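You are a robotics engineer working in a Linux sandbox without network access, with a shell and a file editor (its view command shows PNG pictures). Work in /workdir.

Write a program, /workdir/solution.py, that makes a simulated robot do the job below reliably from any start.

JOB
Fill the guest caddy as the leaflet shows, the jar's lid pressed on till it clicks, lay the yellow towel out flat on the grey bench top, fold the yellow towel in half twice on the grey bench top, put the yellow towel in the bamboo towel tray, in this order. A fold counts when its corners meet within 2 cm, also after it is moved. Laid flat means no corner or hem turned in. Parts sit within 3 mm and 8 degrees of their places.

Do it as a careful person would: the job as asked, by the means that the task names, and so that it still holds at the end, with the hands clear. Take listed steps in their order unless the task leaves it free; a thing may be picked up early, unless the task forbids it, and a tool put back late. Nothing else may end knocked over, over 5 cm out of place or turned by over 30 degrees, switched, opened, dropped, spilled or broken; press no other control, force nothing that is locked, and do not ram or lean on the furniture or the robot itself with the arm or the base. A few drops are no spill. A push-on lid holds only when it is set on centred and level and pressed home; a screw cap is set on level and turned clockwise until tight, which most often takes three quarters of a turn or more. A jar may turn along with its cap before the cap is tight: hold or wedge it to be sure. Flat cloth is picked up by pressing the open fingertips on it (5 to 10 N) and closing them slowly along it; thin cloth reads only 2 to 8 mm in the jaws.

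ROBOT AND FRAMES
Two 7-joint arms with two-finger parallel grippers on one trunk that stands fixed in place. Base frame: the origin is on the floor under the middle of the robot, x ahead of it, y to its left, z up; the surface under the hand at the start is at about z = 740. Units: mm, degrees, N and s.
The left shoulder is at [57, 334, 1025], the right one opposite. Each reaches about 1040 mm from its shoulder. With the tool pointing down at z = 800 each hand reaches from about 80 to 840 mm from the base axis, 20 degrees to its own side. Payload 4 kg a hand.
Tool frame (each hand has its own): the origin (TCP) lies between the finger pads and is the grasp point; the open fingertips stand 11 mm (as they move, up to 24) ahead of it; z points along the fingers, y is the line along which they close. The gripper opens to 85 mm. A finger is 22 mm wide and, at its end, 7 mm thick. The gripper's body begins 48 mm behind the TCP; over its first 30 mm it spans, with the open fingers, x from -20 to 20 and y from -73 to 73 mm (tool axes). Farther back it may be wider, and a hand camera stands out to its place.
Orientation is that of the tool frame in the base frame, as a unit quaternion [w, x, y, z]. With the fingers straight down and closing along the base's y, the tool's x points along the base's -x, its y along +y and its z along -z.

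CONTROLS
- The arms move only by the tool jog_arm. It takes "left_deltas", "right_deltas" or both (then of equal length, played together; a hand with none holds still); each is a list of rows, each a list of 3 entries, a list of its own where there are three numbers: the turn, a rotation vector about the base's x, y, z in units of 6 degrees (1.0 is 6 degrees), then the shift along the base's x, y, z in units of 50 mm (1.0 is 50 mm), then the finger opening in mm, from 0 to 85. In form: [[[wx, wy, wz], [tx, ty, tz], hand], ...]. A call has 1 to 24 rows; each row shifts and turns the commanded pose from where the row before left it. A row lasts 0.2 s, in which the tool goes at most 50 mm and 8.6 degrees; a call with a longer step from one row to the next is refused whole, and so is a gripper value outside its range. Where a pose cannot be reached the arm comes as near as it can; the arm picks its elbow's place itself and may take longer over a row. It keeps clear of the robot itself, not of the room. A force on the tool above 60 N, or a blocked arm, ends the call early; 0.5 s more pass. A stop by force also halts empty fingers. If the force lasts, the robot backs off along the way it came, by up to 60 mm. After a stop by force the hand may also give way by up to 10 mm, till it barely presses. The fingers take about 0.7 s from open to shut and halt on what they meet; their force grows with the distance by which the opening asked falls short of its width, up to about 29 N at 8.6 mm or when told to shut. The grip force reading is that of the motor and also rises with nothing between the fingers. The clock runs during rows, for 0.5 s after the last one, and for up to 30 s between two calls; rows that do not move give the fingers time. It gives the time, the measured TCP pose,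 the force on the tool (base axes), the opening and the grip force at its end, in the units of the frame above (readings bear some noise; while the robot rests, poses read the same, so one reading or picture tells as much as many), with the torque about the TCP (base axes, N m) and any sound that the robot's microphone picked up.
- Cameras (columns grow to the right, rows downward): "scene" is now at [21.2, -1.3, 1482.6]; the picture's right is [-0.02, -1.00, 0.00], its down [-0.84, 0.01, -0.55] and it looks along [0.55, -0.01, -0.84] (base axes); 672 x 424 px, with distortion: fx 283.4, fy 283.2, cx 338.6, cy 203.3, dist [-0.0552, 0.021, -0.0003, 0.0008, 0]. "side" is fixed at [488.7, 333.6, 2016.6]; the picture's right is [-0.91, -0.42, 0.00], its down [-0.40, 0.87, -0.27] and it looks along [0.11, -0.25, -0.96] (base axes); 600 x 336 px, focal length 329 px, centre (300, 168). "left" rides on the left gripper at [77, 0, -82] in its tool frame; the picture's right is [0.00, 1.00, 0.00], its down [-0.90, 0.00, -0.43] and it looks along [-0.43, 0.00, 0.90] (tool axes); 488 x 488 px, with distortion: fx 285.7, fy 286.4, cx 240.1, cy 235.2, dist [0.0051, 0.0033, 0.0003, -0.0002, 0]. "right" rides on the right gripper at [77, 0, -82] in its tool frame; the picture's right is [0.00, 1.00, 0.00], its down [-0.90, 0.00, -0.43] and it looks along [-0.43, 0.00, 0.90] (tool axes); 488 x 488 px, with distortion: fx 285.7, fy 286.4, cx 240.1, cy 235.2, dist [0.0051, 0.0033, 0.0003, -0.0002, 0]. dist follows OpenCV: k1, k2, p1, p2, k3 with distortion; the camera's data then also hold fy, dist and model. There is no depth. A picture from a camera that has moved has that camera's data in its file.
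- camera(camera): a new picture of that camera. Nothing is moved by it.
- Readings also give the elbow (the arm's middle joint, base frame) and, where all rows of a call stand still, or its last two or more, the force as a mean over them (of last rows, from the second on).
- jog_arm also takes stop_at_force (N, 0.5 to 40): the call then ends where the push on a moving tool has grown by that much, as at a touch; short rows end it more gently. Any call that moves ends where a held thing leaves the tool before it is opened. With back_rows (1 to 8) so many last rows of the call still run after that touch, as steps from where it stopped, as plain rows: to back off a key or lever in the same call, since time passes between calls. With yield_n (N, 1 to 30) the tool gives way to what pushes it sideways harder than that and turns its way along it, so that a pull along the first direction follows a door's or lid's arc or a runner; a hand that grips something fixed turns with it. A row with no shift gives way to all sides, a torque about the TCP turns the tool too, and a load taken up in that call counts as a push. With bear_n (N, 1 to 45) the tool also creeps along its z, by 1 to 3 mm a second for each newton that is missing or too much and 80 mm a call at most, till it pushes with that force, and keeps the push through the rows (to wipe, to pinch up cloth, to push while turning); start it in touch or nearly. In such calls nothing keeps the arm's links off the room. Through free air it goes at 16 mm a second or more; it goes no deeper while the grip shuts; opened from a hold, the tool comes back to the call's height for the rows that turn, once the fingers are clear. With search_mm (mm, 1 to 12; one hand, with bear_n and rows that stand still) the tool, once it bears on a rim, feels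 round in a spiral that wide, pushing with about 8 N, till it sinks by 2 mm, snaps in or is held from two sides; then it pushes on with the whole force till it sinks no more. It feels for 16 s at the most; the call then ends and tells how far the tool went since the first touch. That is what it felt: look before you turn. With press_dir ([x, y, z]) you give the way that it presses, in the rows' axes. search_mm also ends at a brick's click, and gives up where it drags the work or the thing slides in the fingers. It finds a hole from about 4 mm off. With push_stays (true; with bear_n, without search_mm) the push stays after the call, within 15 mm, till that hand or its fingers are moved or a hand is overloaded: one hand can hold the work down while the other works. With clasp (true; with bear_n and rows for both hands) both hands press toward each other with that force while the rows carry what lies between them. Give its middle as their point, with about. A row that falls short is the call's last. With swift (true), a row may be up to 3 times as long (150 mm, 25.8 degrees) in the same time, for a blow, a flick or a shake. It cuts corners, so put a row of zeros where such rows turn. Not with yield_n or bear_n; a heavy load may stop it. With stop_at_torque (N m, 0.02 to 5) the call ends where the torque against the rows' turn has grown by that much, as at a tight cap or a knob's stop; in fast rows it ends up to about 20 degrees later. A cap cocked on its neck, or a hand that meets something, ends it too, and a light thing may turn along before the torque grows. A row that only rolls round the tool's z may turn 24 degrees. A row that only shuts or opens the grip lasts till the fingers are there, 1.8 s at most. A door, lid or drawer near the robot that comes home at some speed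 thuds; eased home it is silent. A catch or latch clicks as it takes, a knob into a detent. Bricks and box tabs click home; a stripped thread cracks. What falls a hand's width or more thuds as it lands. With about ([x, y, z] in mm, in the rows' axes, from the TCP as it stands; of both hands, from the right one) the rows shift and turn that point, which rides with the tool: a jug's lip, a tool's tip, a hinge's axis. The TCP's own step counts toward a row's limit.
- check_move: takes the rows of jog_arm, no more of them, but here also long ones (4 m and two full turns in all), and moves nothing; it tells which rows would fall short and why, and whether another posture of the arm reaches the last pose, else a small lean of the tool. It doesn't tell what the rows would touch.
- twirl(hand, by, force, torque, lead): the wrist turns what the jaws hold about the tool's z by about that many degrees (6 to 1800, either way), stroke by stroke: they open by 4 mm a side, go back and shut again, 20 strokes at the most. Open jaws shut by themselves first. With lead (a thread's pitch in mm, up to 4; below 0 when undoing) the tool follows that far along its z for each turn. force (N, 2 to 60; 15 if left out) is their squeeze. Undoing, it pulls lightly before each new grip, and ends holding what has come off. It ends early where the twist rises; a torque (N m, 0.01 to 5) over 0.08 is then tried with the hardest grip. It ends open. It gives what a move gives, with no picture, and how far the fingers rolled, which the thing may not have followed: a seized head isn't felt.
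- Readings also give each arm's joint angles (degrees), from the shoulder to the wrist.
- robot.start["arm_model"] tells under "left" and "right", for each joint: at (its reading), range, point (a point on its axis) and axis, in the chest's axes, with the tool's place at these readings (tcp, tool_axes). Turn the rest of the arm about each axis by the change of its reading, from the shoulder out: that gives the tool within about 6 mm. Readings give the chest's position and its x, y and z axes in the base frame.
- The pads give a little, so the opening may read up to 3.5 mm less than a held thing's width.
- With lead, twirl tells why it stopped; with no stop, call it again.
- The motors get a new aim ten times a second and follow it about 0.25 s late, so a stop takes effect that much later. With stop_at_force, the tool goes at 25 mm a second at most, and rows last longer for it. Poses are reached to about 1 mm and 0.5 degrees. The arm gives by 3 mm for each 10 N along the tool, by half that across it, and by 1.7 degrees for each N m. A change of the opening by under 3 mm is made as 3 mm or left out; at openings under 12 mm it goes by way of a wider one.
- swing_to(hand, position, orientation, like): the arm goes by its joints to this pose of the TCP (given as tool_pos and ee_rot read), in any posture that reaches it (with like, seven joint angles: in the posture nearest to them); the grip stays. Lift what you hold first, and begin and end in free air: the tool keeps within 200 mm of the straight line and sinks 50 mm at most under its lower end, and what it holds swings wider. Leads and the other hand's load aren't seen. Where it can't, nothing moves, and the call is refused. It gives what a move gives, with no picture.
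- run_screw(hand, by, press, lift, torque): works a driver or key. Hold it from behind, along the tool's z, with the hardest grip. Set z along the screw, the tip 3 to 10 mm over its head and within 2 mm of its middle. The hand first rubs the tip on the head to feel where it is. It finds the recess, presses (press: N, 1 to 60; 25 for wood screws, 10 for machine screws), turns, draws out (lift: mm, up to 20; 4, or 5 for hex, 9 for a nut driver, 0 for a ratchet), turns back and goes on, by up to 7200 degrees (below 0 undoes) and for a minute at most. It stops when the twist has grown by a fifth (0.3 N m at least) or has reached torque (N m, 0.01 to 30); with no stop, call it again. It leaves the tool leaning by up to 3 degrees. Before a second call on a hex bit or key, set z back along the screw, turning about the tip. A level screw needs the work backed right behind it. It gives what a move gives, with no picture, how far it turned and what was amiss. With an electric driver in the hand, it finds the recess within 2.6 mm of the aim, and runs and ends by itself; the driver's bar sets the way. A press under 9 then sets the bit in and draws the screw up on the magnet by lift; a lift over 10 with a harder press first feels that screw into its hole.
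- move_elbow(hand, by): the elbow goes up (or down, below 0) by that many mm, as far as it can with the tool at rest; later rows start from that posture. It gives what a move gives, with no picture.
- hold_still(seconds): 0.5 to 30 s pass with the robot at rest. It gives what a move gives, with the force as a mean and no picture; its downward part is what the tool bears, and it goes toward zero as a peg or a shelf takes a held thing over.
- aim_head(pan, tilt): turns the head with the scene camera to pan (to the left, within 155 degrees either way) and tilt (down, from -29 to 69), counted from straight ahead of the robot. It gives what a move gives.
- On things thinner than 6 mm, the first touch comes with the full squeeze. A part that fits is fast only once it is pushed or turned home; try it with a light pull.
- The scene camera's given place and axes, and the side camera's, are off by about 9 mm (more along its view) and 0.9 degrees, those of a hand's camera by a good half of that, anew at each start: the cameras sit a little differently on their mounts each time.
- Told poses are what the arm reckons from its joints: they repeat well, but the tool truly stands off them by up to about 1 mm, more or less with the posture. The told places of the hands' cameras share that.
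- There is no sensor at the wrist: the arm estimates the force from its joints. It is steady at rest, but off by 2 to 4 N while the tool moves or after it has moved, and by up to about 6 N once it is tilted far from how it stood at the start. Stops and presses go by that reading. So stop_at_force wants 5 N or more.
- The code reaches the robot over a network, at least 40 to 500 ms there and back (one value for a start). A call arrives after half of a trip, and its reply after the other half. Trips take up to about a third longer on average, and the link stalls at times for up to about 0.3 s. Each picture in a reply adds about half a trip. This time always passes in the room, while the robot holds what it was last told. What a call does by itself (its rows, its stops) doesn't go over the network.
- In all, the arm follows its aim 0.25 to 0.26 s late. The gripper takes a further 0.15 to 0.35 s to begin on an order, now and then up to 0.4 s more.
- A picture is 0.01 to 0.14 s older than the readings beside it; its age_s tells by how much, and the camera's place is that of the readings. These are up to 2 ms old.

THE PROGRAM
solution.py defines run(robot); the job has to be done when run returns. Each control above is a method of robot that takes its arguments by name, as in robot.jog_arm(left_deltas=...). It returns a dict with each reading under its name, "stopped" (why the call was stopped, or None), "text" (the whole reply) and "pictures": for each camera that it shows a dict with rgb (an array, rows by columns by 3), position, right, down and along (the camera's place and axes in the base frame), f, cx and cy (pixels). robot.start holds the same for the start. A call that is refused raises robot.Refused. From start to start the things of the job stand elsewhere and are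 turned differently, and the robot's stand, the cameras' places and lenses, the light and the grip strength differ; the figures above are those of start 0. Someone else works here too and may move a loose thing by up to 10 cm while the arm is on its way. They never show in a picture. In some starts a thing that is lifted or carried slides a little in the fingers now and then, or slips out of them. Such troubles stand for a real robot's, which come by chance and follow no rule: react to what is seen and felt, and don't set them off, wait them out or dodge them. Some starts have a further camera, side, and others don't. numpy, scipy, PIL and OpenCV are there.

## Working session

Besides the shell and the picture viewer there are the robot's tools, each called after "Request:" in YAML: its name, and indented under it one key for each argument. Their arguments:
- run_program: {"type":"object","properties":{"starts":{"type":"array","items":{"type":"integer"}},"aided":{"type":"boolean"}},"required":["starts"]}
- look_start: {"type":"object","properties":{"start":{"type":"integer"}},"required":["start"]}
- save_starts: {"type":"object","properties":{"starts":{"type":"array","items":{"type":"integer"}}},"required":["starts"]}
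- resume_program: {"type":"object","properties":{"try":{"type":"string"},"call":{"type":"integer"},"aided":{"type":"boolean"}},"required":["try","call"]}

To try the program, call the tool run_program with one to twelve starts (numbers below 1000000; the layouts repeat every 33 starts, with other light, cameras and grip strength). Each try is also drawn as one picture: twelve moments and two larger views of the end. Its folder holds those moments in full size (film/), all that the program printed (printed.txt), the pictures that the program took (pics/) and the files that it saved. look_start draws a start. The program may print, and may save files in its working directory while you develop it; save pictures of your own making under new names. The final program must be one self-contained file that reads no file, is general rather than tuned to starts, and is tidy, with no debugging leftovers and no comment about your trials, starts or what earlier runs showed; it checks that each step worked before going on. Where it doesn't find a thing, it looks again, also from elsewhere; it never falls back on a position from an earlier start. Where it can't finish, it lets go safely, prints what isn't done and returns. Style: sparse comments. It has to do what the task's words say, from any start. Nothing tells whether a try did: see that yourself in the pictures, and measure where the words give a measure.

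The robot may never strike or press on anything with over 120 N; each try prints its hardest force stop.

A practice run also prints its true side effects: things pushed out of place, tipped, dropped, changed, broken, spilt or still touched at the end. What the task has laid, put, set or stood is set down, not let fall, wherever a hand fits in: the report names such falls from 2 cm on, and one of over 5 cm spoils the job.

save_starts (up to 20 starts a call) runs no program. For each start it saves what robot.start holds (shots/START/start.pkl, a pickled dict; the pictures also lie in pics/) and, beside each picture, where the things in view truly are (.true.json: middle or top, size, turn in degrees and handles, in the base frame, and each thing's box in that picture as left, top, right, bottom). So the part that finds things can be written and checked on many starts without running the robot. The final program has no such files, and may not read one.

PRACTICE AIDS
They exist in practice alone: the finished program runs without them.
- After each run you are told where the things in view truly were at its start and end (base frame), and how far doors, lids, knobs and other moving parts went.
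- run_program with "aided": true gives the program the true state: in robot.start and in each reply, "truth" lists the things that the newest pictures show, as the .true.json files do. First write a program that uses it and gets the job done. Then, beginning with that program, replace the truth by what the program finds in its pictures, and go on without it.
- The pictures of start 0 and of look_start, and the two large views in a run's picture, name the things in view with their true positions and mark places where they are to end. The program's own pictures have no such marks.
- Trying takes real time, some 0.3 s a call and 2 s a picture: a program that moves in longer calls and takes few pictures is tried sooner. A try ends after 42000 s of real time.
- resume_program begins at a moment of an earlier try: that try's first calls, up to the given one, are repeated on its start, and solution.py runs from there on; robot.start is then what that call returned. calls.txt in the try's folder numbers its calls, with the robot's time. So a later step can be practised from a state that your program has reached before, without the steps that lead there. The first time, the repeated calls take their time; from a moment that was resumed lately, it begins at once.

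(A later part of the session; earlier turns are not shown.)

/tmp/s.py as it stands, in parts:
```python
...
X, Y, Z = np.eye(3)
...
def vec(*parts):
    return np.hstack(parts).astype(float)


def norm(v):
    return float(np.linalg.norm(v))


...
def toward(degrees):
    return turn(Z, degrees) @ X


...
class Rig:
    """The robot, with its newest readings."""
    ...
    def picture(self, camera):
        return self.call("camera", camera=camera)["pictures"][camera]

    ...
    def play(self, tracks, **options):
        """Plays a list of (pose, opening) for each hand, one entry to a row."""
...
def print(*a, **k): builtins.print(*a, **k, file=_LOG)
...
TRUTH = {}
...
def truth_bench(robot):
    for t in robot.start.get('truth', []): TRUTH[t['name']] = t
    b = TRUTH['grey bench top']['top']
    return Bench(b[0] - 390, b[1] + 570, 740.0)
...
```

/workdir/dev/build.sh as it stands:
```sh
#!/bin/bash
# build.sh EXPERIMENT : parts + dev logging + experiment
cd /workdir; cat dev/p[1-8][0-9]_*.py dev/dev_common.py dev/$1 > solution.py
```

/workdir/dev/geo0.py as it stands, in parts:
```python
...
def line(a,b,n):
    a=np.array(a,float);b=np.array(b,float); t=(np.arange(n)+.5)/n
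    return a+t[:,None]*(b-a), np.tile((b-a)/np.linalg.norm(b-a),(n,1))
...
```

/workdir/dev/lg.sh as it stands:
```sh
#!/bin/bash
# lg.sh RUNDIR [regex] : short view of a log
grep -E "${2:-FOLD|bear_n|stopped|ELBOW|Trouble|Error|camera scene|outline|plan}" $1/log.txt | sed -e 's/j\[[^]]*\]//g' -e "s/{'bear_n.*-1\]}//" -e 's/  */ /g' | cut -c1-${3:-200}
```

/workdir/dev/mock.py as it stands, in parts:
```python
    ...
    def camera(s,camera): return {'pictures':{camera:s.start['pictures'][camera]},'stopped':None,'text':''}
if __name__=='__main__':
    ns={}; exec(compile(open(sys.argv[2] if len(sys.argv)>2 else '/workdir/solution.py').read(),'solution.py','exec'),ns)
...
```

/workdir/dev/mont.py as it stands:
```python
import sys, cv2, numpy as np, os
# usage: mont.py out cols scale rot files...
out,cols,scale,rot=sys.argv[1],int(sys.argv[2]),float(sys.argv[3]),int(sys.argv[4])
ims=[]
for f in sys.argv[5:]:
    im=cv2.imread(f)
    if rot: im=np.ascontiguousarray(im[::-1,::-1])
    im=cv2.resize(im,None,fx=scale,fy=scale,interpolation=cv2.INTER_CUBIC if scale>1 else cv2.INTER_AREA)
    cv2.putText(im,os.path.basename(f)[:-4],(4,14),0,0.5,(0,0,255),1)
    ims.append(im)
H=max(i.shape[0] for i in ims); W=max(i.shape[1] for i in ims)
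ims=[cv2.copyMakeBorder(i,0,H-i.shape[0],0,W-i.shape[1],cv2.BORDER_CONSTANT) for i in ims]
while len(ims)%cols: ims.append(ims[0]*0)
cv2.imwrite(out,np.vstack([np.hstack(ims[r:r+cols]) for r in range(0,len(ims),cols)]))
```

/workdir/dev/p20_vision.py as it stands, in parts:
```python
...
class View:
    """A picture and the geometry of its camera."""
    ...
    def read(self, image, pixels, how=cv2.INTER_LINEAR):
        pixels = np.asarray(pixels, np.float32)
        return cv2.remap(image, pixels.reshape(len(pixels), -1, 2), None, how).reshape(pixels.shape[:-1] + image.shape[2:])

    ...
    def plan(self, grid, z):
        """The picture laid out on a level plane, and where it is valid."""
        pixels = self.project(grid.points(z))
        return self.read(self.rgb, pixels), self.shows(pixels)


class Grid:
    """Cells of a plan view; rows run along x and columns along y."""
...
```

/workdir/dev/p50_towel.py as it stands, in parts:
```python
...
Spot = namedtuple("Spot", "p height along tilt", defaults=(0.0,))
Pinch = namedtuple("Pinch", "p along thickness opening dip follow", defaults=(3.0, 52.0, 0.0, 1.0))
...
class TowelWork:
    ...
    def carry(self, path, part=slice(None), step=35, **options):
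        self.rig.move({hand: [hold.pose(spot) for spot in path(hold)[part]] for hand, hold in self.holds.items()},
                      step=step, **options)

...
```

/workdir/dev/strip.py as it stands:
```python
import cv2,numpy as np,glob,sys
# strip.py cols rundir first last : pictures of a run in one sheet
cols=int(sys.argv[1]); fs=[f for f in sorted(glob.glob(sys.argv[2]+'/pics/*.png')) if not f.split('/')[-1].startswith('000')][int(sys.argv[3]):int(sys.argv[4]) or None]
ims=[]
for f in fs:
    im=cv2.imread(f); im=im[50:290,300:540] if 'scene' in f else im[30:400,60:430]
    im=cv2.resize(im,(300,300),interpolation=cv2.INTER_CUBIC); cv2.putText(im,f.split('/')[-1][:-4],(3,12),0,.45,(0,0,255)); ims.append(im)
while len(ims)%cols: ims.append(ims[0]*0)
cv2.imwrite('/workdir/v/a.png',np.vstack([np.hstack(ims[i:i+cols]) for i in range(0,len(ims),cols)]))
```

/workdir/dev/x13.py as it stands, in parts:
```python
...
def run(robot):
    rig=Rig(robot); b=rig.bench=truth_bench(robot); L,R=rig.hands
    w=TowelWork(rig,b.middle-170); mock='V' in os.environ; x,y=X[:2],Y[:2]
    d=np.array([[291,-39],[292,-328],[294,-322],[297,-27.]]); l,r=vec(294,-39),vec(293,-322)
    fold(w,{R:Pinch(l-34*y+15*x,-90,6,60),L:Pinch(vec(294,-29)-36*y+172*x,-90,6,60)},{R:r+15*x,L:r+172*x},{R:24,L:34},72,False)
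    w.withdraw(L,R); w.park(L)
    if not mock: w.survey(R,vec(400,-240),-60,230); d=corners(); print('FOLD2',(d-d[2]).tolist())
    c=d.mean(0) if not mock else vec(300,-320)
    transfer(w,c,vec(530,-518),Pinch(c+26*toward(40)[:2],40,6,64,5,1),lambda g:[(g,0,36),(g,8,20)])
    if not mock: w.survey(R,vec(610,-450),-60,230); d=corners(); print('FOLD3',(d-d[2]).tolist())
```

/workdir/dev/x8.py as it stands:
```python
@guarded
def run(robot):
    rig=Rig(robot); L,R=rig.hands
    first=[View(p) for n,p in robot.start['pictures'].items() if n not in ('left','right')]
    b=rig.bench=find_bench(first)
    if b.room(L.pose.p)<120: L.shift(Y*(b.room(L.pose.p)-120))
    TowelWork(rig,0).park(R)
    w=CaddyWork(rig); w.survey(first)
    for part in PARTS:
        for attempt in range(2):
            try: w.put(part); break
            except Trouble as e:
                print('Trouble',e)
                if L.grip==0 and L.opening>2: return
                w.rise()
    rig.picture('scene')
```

View /workdir/v/a.png

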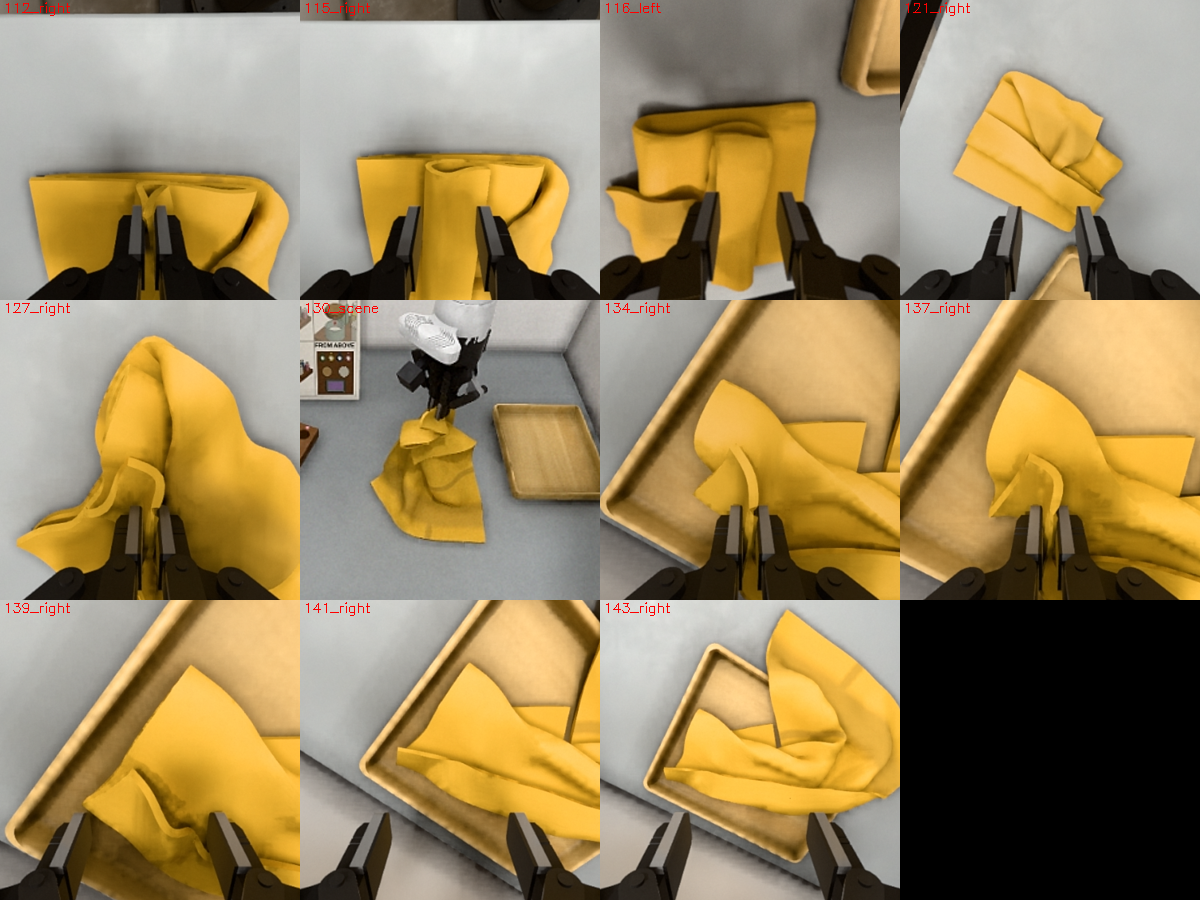

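```bash
cd /workdir; sed -i 's/R:Pinch(l-34\*y+15\*x,-90,6,60),L:Pinch(vec(294,-29)-36\*y+172\*x,-90,6,60)/R:Pinch(vec(296,-27)-33*y+13*x,-90,4,56,2),L:Pinch(vec(294,-29)-31*y+172*x,-90,4,56,2)/; s/{R:24,L:34},72,False/{R:24,L:34},64,False/' dev/x13.py; dev/build.sh x13.py; V=0 N=11 python3 dev/mock.py 11 | grep -E "LIMIT|ARMS|plan|Error|Trouble"
```

```text
   plan 6.0 [('right', 90, 0), ('left', 90, -30)]
   plan 4.1 [('right', -90, 0)]
```

Request:
resume_program:
  try: "028_start11"
  call: 75
  aided: true

```text
start 11: the program ran to its end; ended at 235 s after 36 calls; force stops 0; side effects: none; picture: runs/030_start11/film.png
truly, at the start (base frame, mm): walnut guest caddy middle [614.0, 190.0, 753.0], turned -112.0 degrees; green shampoo bottle middle [730.0, 430.0, 786.0], turned -86.0 degrees; yellow conditioner bottle middle [723.0, 519.0, 786.0], turned -86.0 degrees; blue shower gel bottle middle [733.0, 385.0, 786.0], turned -86.0 degrees; pink body milk bottle middle [727.0, 475.0, 786.0], turned -86.0 degrees; cotton pad jar middle [655.0, 494.0, 769.0], turned -86.0 degrees; white tumbler middle [662.0, 399.0, 785.0], turned -86.0 degrees; guest soap dish middle [523.0, 472.0, 754.0], turned -86.0 degrees; lavender soap bar middle [588.0, 484.0, 758.0], turned -86.0 degrees; wooden jar lid middle [592.0, 394.0, 754.0], turned -86.0 degrees; yellow towel middle [622.0, -98.0, 762.0], its own corners [[636.0, 6.0, 743.0], [538.0, -87.0, 754.0], [489.0, -192.0, 744.0], [680.0, -18.0, 766.0]], 25% lying open; grey bench top top [600.0, -10.0, 740.0], turned -90.0 degrees; bamboo towel tray top [630.0, -450.0, 746.0], turned -90.0 degrees; cream toiletries tray middle [624.0, 442.0, 746.0], turned -86.0 degrees
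truly, at the end (base frame, mm): walnut guest caddy middle [614.0, 190.0, 753.0], turned -112.0 degrees; green shampoo bottle middle [730.0, 430.0, 786.0], turned -86.0 degrees; yellow conditioner bottle middle [723.0, 519.0, 786.0], turned -86.0 degrees; blue shower gel bottle middle [733.0, 385.0, 786.0], turned -86.0 degrees; pink body milk bottle middle [727.0, 475.0, 786.0], turned -86.0 degrees; cotton pad jar middle [655.0, 494.0, 769.0], turned -86.0 degrees; white tumbler middle [662.0, 399.0, 785.0], turned -86.0 degrees; guest soap dish middle [523.0, 472.0, 754.0], turned -86.0 degrees; lavender soap bar middle [588.0, 484.0, 758.0], turned -86.0 degrees; wooden jar lid middle [592.0, 394.0, 754.0], turned -86.0 degrees; yellow towel middle [636.0, -439.0, 760.0], its own corners [[538.0, -524.0, 749.0], [540.0, -507.0, 749.0], [590.0, -317.0, 759.0], [529.0, -497.0, 753.0]], 32% lying open; grey bench top top [600.0, -10.0, 740.0], turned -90.0 degrees; bamboo towel tray top [630.0, -450.0, 746.0], turned -90.0 degrees; bamboo towel tray middle [630.0, -450.0, 754.0], turned -90.0 degrees; cream toiletries tray middle [624.0, 442.0, 746.0], turned -86.0 degrees
```

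```bash
cd /workdir; dev/lg.sh runs/030_start11 "FOLD|camera|bear_n|Trouble|outline|stopped"; python3 dev/strip.py 4 runs/030_start11 0 0
```

```text
#4 jog_a t=180.5 w=74 l [473.1 -60.1 766.4] F[-1. 0.6 8.3] o57.1 r [309.5 -58.7 764.8] F[-1.8 -0.8 8.1] o56.9 
#5 jog_a t=183.6 w=128 l [473.3 -85.2 770.6] F[ 1.1 -0.6 10.6] o9.1 r [310.5 -80.1 770.4] F[ 0.4 2.2 10.7] o6.7 
#8 camera right ('[[290, -256, 782], [290, -315, 752], [292, -309, 743], [309, -232, 767]]', 0.24, 803.0)
#11 camera right ('[[291, -337, 755], [290, -315, 749], [292, -309, 743], [289, -308, 781]]', 0.28, 786.0)
#12 camera left ('[[291, -337, 755], [290, -315, 748], [292, -309, 743], [286, -314, 757]]', 0.28, 777.0)
#16 camera right ('[[291, -337, 755], [290, -315, 748], [292, -309, 743], [286, -314, 757]]', 0.28, 777.0)
 outline area 30151 blind 0.33 [ 294. -351.] a96 s64/44 [ 490. -365.] a88 s18/45 [ 505. -199.] a93 s205/50 [ 298. -177.] a87 s149/203
FOLD2 [[-1.0, -28.0], [-2.0, -6.0], [0.0, 0.0], [-6.0, -5.0]]
#19 jog_a t=208.0 w=301 r [ 311.1 -306. 768.3] F[-0.7 1.3 5.7] o64.3 
#20 jog_a t=211.6 w=344 r [ 332.4 -289.3 774.8] F[-1.9 -6.4 12.7] o10.3 
#21 camera right ('[[336, -298, 746], [325, -283, 751], [297, -307, 745], [324, -284, 762]]', 0.26, 780.0)
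#24 camera scene ('[[463, -213, 993], [452, -198, 995], [359, -114, 778], [450, -197, 1006]]', 0.14, 1024.0)
#28 camera right ('[[580, -495, 787], [570, -479, 789], [591, -316, 760], [568, -478, 800]]', 0.29, 818.0)
#30 camera right ('[[583, -492, 757], [572, -476, 759], [589, -316, 761], [570, -476, 770]]', 0.29, 797.0)
#32 camera right ('[[538, -524, 749], [540, -507, 749], [590, -317, 759], [529, -497, 753]]', 0.32, 795.0)
#34 camera right ('[[538, -524, 749], [540, -507, 749], [590, -317, 759], [529, -497, 753]]', 0.32, 795.0)
#36 camera right ('[[538, -524, 749], [540, -507, 749], [590, -317, 759], [529, -497, 753]]', 0.32, 795.0)
 outline area 44727 blind 0.18 [ 540. -538.] a119 s24/23 [ 601. -563.] a120 s136/16 [ 713. -355.] a61 s47/13 [ 649. -302.] a89 s55/48 [ 598. -320.] a126 s17/52 [ 559. -357.] a55 s14/27 [ 547. -386.] a
FOLD3 [[-52.0, -207.0], [-50.0, -190.0], [0.0, 0.0], [-61.0, -180.0]]
```

View /workdir/v/a.png

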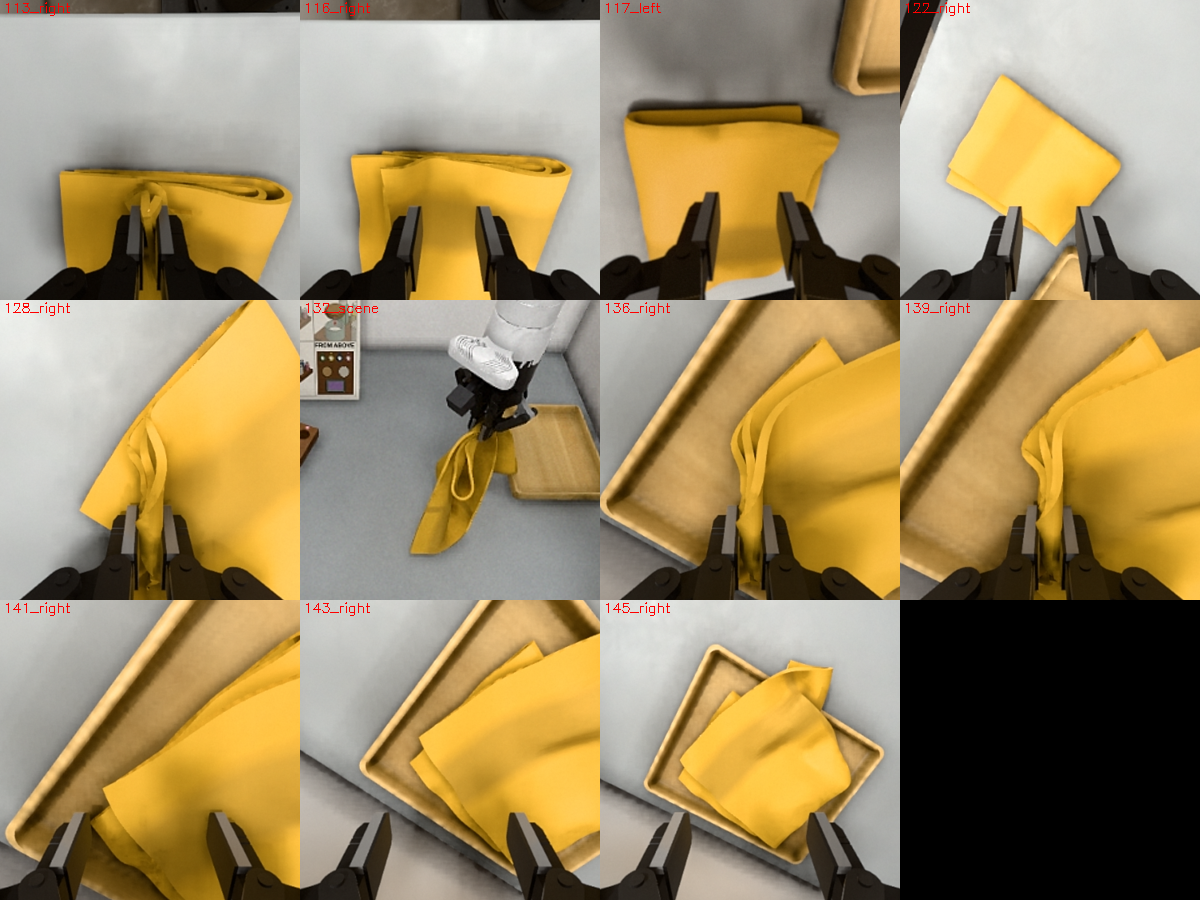

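```bash
cd /workdir; cat > dev/x14.py <<'E'
SHOW_TOWEL=True
def corners(): return np.array(TRUTH['yellow towel']['own_corners'],float)[:,:2]
@guarded
def run(robot):
    rig=Rig(robot); b=rig.bench=truth_bench(robot); L,R=rig.hands
    w=TowelWork(rig,b.middle-170); mock='V' in os.environ; x,y=X[:2],Y[:2]
    l,r=vec(294,-27),vec(293,-322)
    P={R:Pinch(l-24*y+15*x,-90,6,64,5),L:Pinch(l-24*y+172*x,-90,6,64,5)}; goals={R:r+15*x,L:r+172*x}; tops={R:24,L:34}; back=69; T={R:-55,L:0}
    def at(st): return lambda hold:[Spot(goals[hold.hand]+a*toward(hold.pinch.along)[:2],tops[hold.hand]+h,hold.pinch.along,t*T[hold.hand]) for a,h,t in st]
    def path(hold):
        pinch=hold.pinch; start=pinch.p+22*toward(pinch.along)[:2]; run=at([(-back,0,0)])(hold)[0].p-start; n=norm(run)+30
        return [Spot(start+t*run,tops[hold.hand]+10+lift*n,pinch.along,k*T[hold.hand]) for t,lift,k in ((0.04,0.08,0),(0.38,0.37,0.3),(0.6,0.37,0.7),(0.92,0.1,1),(1,-0.04,1),(1,0,0))]
    w.pinch(P,path,10); rig.picture('right'); w.carry(path,slice(3),step=25); w.carry(path,slice(3,5),step=20)
    rig.picture('right')
    w.carry(path,slice(5,6),step=20)
    rig.picture('right')
    rig.play({h:[(h.pose,30)] for h in P})
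    w.carry(at([(5-back,45,0)]))
    rig.picture('right')
    if not mock: d=corners(); print('FOLD2',(d-d[2]).tolist())
E
dev/build.sh x14.py; V=0 N=11 python3 dev/mock.py 11 | grep -E "LIMIT|ARMS|plan|Error|Trouble"
```

```text
    chosen = self.plan(pinches, path)
  File "solution.py", line 1322, in plan
    raise Trouble("the towel cannot be taken there")
Trouble: the towel cannot be taken there
    chosen = self.plan(pinches, path)
  File "solution.py", line 1322, in plan
    raise Trouble("the towel cannot be taken there")
Trouble: the towel cannot be taken there
```

Request:
resume_program:
  try: "028_start11"
  call: 75
  aided: true

```text
start 11: the program ran to its end; ended at 198 s after 14 calls; force stops 0; side effects: none; picture: runs/031_start11/film.png
truly, at the start (base frame, mm): walnut guest caddy middle [614.0, 190.0, 753.0], turned -112.0 degrees; green shampoo bottle middle [730.0, 430.0, 786.0], turned -86.0 degrees; yellow conditioner bottle middle [723.0, 519.0, 786.0], turned -86.0 degrees; blue shower gel bottle middle [733.0, 385.0, 786.0], turned -86.0 degrees; pink body milk bottle middle [727.0, 475.0, 786.0], turned -86.0 degrees; cotton pad jar middle [655.0, 494.0, 769.0], turned -86.0 degrees; white tumbler middle [662.0, 399.0, 785.0], turned -86.0 degrees; guest soap dish middle [523.0, 472.0, 754.0], turned -86.0 degrees; lavender soap bar middle [588.0, 484.0, 758.0], turned -86.0 degrees; wooden jar lid middle [592.0, 394.0, 754.0], turned -86.0 degrees; yellow towel middle [622.0, -98.0, 762.0], its own corners [[636.0, 6.0, 743.0], [538.0, -87.0, 754.0], [489.0, -192.0, 744.0], [680.0, -18.0, 766.0]], 25% lying open; grey bench top top [600.0, -10.0, 740.0], turned -90.0 degrees; bamboo towel tray top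 [630.0, -450.0, 746.0], turned -90.0 degrees; cream toiletries tray middle [624.0, 442.0, 746.0], turned -86.0 degrees
truly, at the end (base frame, mm): walnut guest caddy middle [614.0, 190.0, 753.0], turned -112.0 degrees; green shampoo bottle middle [730.0, 430.0, 786.0], turned -86.0 degrees; yellow conditioner bottle middle [723.0, 519.0, 786.0], turned -86.0 degrees; blue shower gel bottle middle [733.0, 385.0, 786.0], turned -86.0 degrees; pink body milk bottle middle [727.0, 475.0, 786.0], turned -86.0 degrees; cotton pad jar middle [655.0, 494.0, 769.0], turned -86.0 degrees; white tumbler middle [662.0, 399.0, 785.0], turned -86.0 degrees; guest soap dish middle [523.0, 472.0, 754.0], turned -86.0 degrees; lavender soap bar middle [588.0, 484.0, 758.0], turned -86.0 degrees; wooden jar lid middle [592.0, 394.0, 754.0], turned -86.0 degrees; yellow towel middle [390.0, -244.0, 752.0], its own corners [[289.0, -311.0, 761.0], [291.0, -312.0, 751.0], [293.0, -306.0, 743.0], [286.0, -273.0, 762.0]], 28% lying open; grey bench top top [600.0, -10.0, 740.0], turned -90.0 degrees; bamboo towel tray top [630.0, -450.0, 746.0], turned -90.0 degrees; bamboo towel tray middle [630.0, -450.0, 754.0], turned -90.0 degrees
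```

```bash
cd /workdir; dev/lg.sh runs/031_start11 "FOLD|camera|bear_n|Trouble|outline|stopped"; python3 dev/strip.py 4 runs/031_start11 0 0
```

```text
#4 jog_a t=182.9 w=78 l [478.1 -49.4 763.5] F[-1.5 0. 6. ] o64.3 r [302.4 -48.7 763.4] F[ 0.9 -1.3 2.4] o64.1 
#5 jog_a t=186.5 w=136 l [479.5 -76.6 770.5] F[-1.4 1.7 10.6] o6.7 r [303.6 -74.2 769.7] F[1.2 3.4 9.5] o7.9 
#6 camera right ('[[301, -75, 747], [292, -318, 751], [293, -311, 743], [305, -73, 754]]', 0.45, 770.0)
#9 camera right ('[[300, -253, 780], [291, -313, 751], [293, -306, 743], [307, -258, 785]]', 0.27, 794.0)
#11 camera right ('[[299, -253, 780], [291, -312, 751], [293, -306, 743], [306, -250, 784]]', 0.27, 802.0)
#14 camera right ('[[289, -311, 761], [291, -312, 751], [293, -306, 743], [286, -273, 762]]', 0.28, 781.0)
FOLD2 [[-4.0, -5.0], [-2.0, -6.0], [0.0, 0.0], [-7.0, 33.0]]
```

View /workdir/v/a.png

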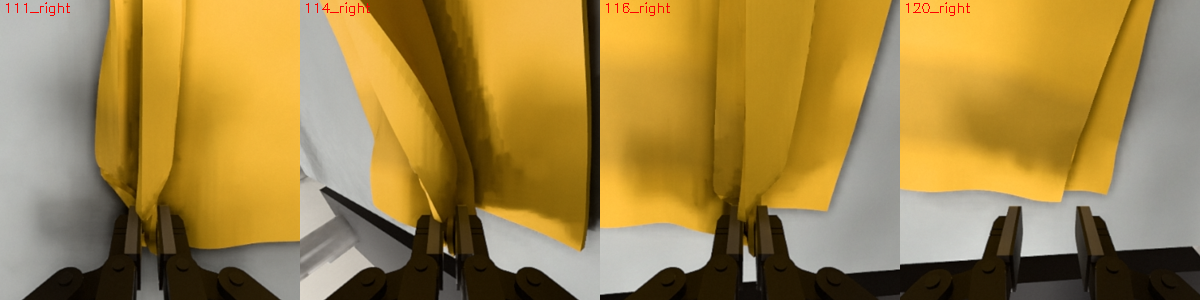

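```bash
cd /workdir; ls runs/031_start11 runs/031_start11/film | head -40; python3 dev/mont.py v/a.png 2 1.0 0 start0/pics/000_side.png $(ls runs/031_start11/film/*.png | sed -n 6p)
```

```text
runs/031_start11:
calls.txt
film
film.png
log.txt
pics
printed.txt
solution.py

runs/031_start11/film:
00_163s.png
01_163s.png
02_175s.png
03_175s.png
04_175s.png
05_187s.png
06_187s.png
07_197s.png
08_197s.png
09_197s.png
10_198s.png
11_198s.png
```

View /workdir/v/a.png

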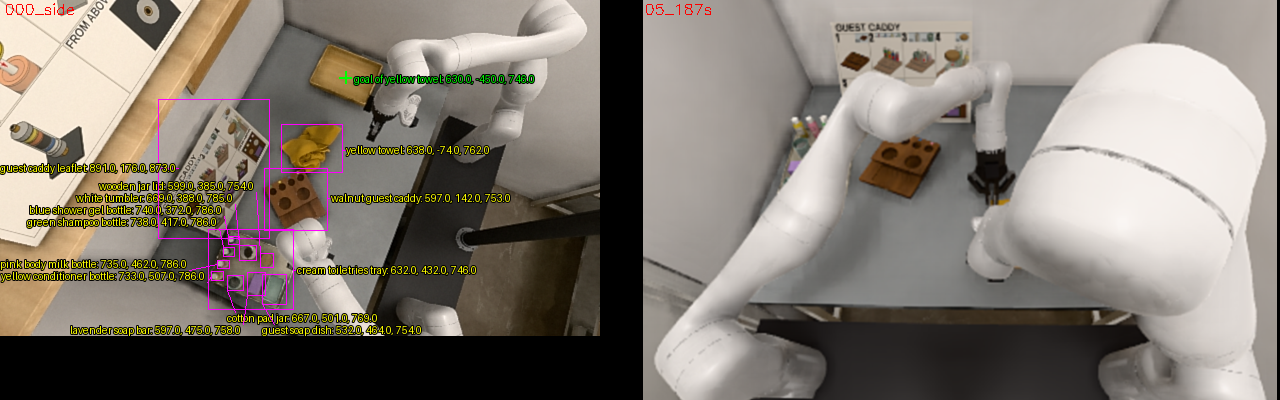

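```bash
cd /workdir; cat > dev/t14.py <<'E'
import json,sys,glob
exec(open('dev/p10_core.py').read()+open('dev/p20_vision.py').read())
def load(f):
    j=json.load(open(f[:-4]+'.json')); j['rgb']=cv2.imread(f)[...,::-1]; return View(j)
if __name__=='__main__':
  g=Grid(-150,400,-750,750,1.5); ims=[]
  for f in sys.argv[1:]:
    v=load(f); im=v.plan(g,740)[0][...,::-1].clip(0,255); im=(255*(im/255)**0.55).astype(np.uint8).copy()
    for x in (0,100,150,200): cv2.line(im,(0,int((x+150)/1.5)),(30,int((x+150)/1.5)),(0,0,255)); cv2.putText(im,str(x),(32,int((x+150)/1.5)+4),0,.4,(0,0,255))
    for x in (150,): cv2.line(im,(400,int((x+150)/1.5)),(430,int((x+150)/1.5)),(0,0,255))
    ims.append(im); print(f,v.told.p)
  cv2.imwrite('v/a.png',np.vstack(ims))
E
python3 dev/t14.py start0/pics/000_side.png runs/028_start11/pics/120_right.png runs/028_start11/pics/114_right.png
```

```text
start0/pics/000_side.png [ 488.7  333.6 2016.6]
runs/028_start11/pics/120_right.png [ 360.8 -170.8 1062. ]
runs/028_start11/pics/114_right.png [ 234.1 -256.5  916.6]
```

View /workdir/v/a.png

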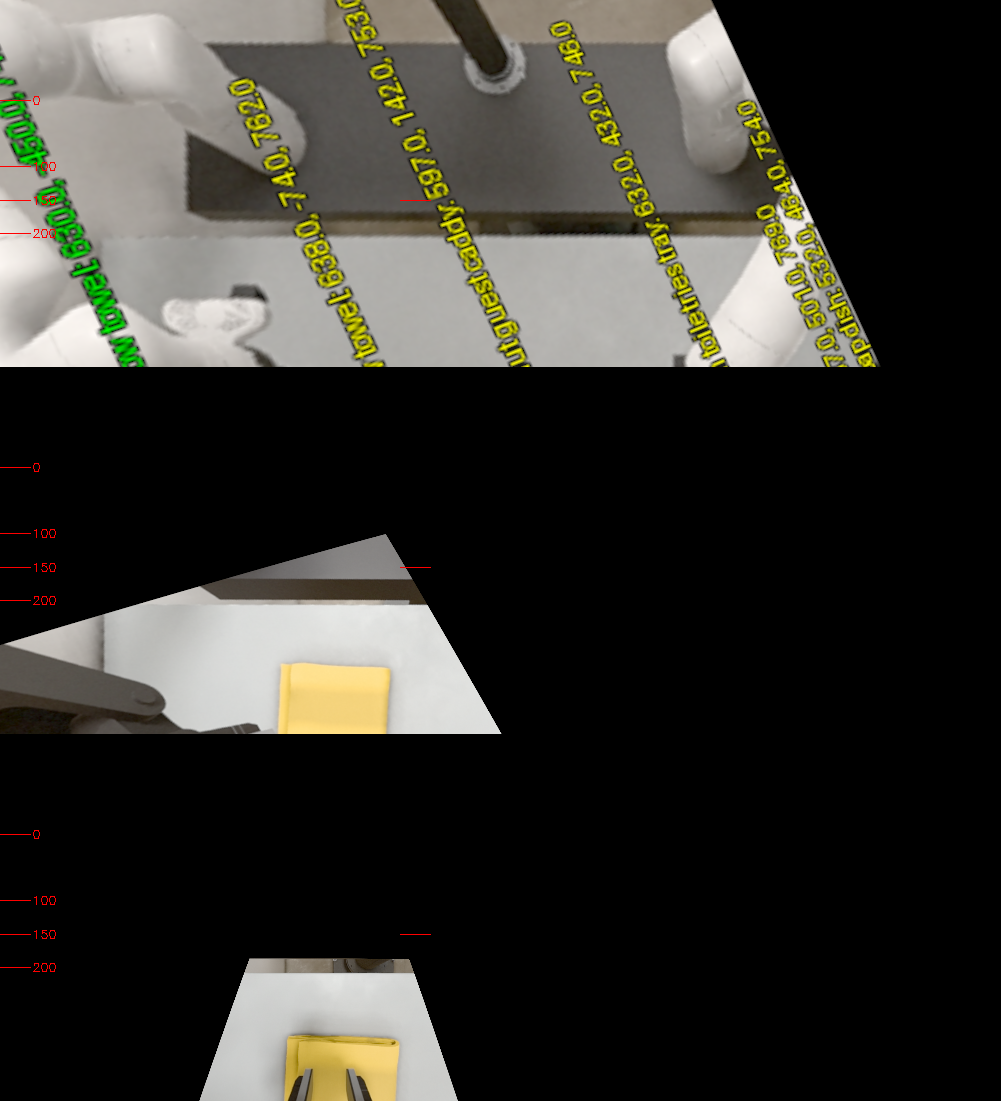

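```bash
cd /workdir; ls; ls dev; wc -l dev/p*.py dev/x12.py dev/old_p50.py dev/x3.py dev/x9.py dev/x8.py
```

```text
dev
pics
runs
shots
solution.py
start0
v
base0.py
build.sh
cal0.npy
cal1.npy
dev_common.py
exp.py
fake3.py
fake8.py
g.sh
geo0.py
kin0.py
lg.sh
mock.py
mockall.sh
mont.py
off.py
old_p50.py
ov.py
p10_core.py
p20_vision.py
p25_bench.py
p30_parts.py
p35_caddy.py
p40_outline.py
p50_towel.py
strip.py
t1.py
t10.py
t11.py
t12.py
t13.py
t14.py
t2.py
t3.py
t4.py
t5.py
t6.py
t7.py
t8.py
t9.py
x1.py
x10.py
x11.py
x12.py
x13.py
x14.py
x2.py
x3.py
x4.py
x5.py
x6.py
x7.py
x8.py
x9.py
xlib.py
  472 dev/p10_core.py
  142 dev/p20_vision.py
   20 dev/p25_bench.py
  228 dev/p30_parts.py
  285 dev/p35_caddy.py
   88 dev/p40_outline.py
  159 dev/p50_towel.py
   48 dev/x12.py
  190 dev/old_p50.py
   26 dev/x3.py
   12 dev/x9.py
   16 dev/x8.py
 1686 total
```

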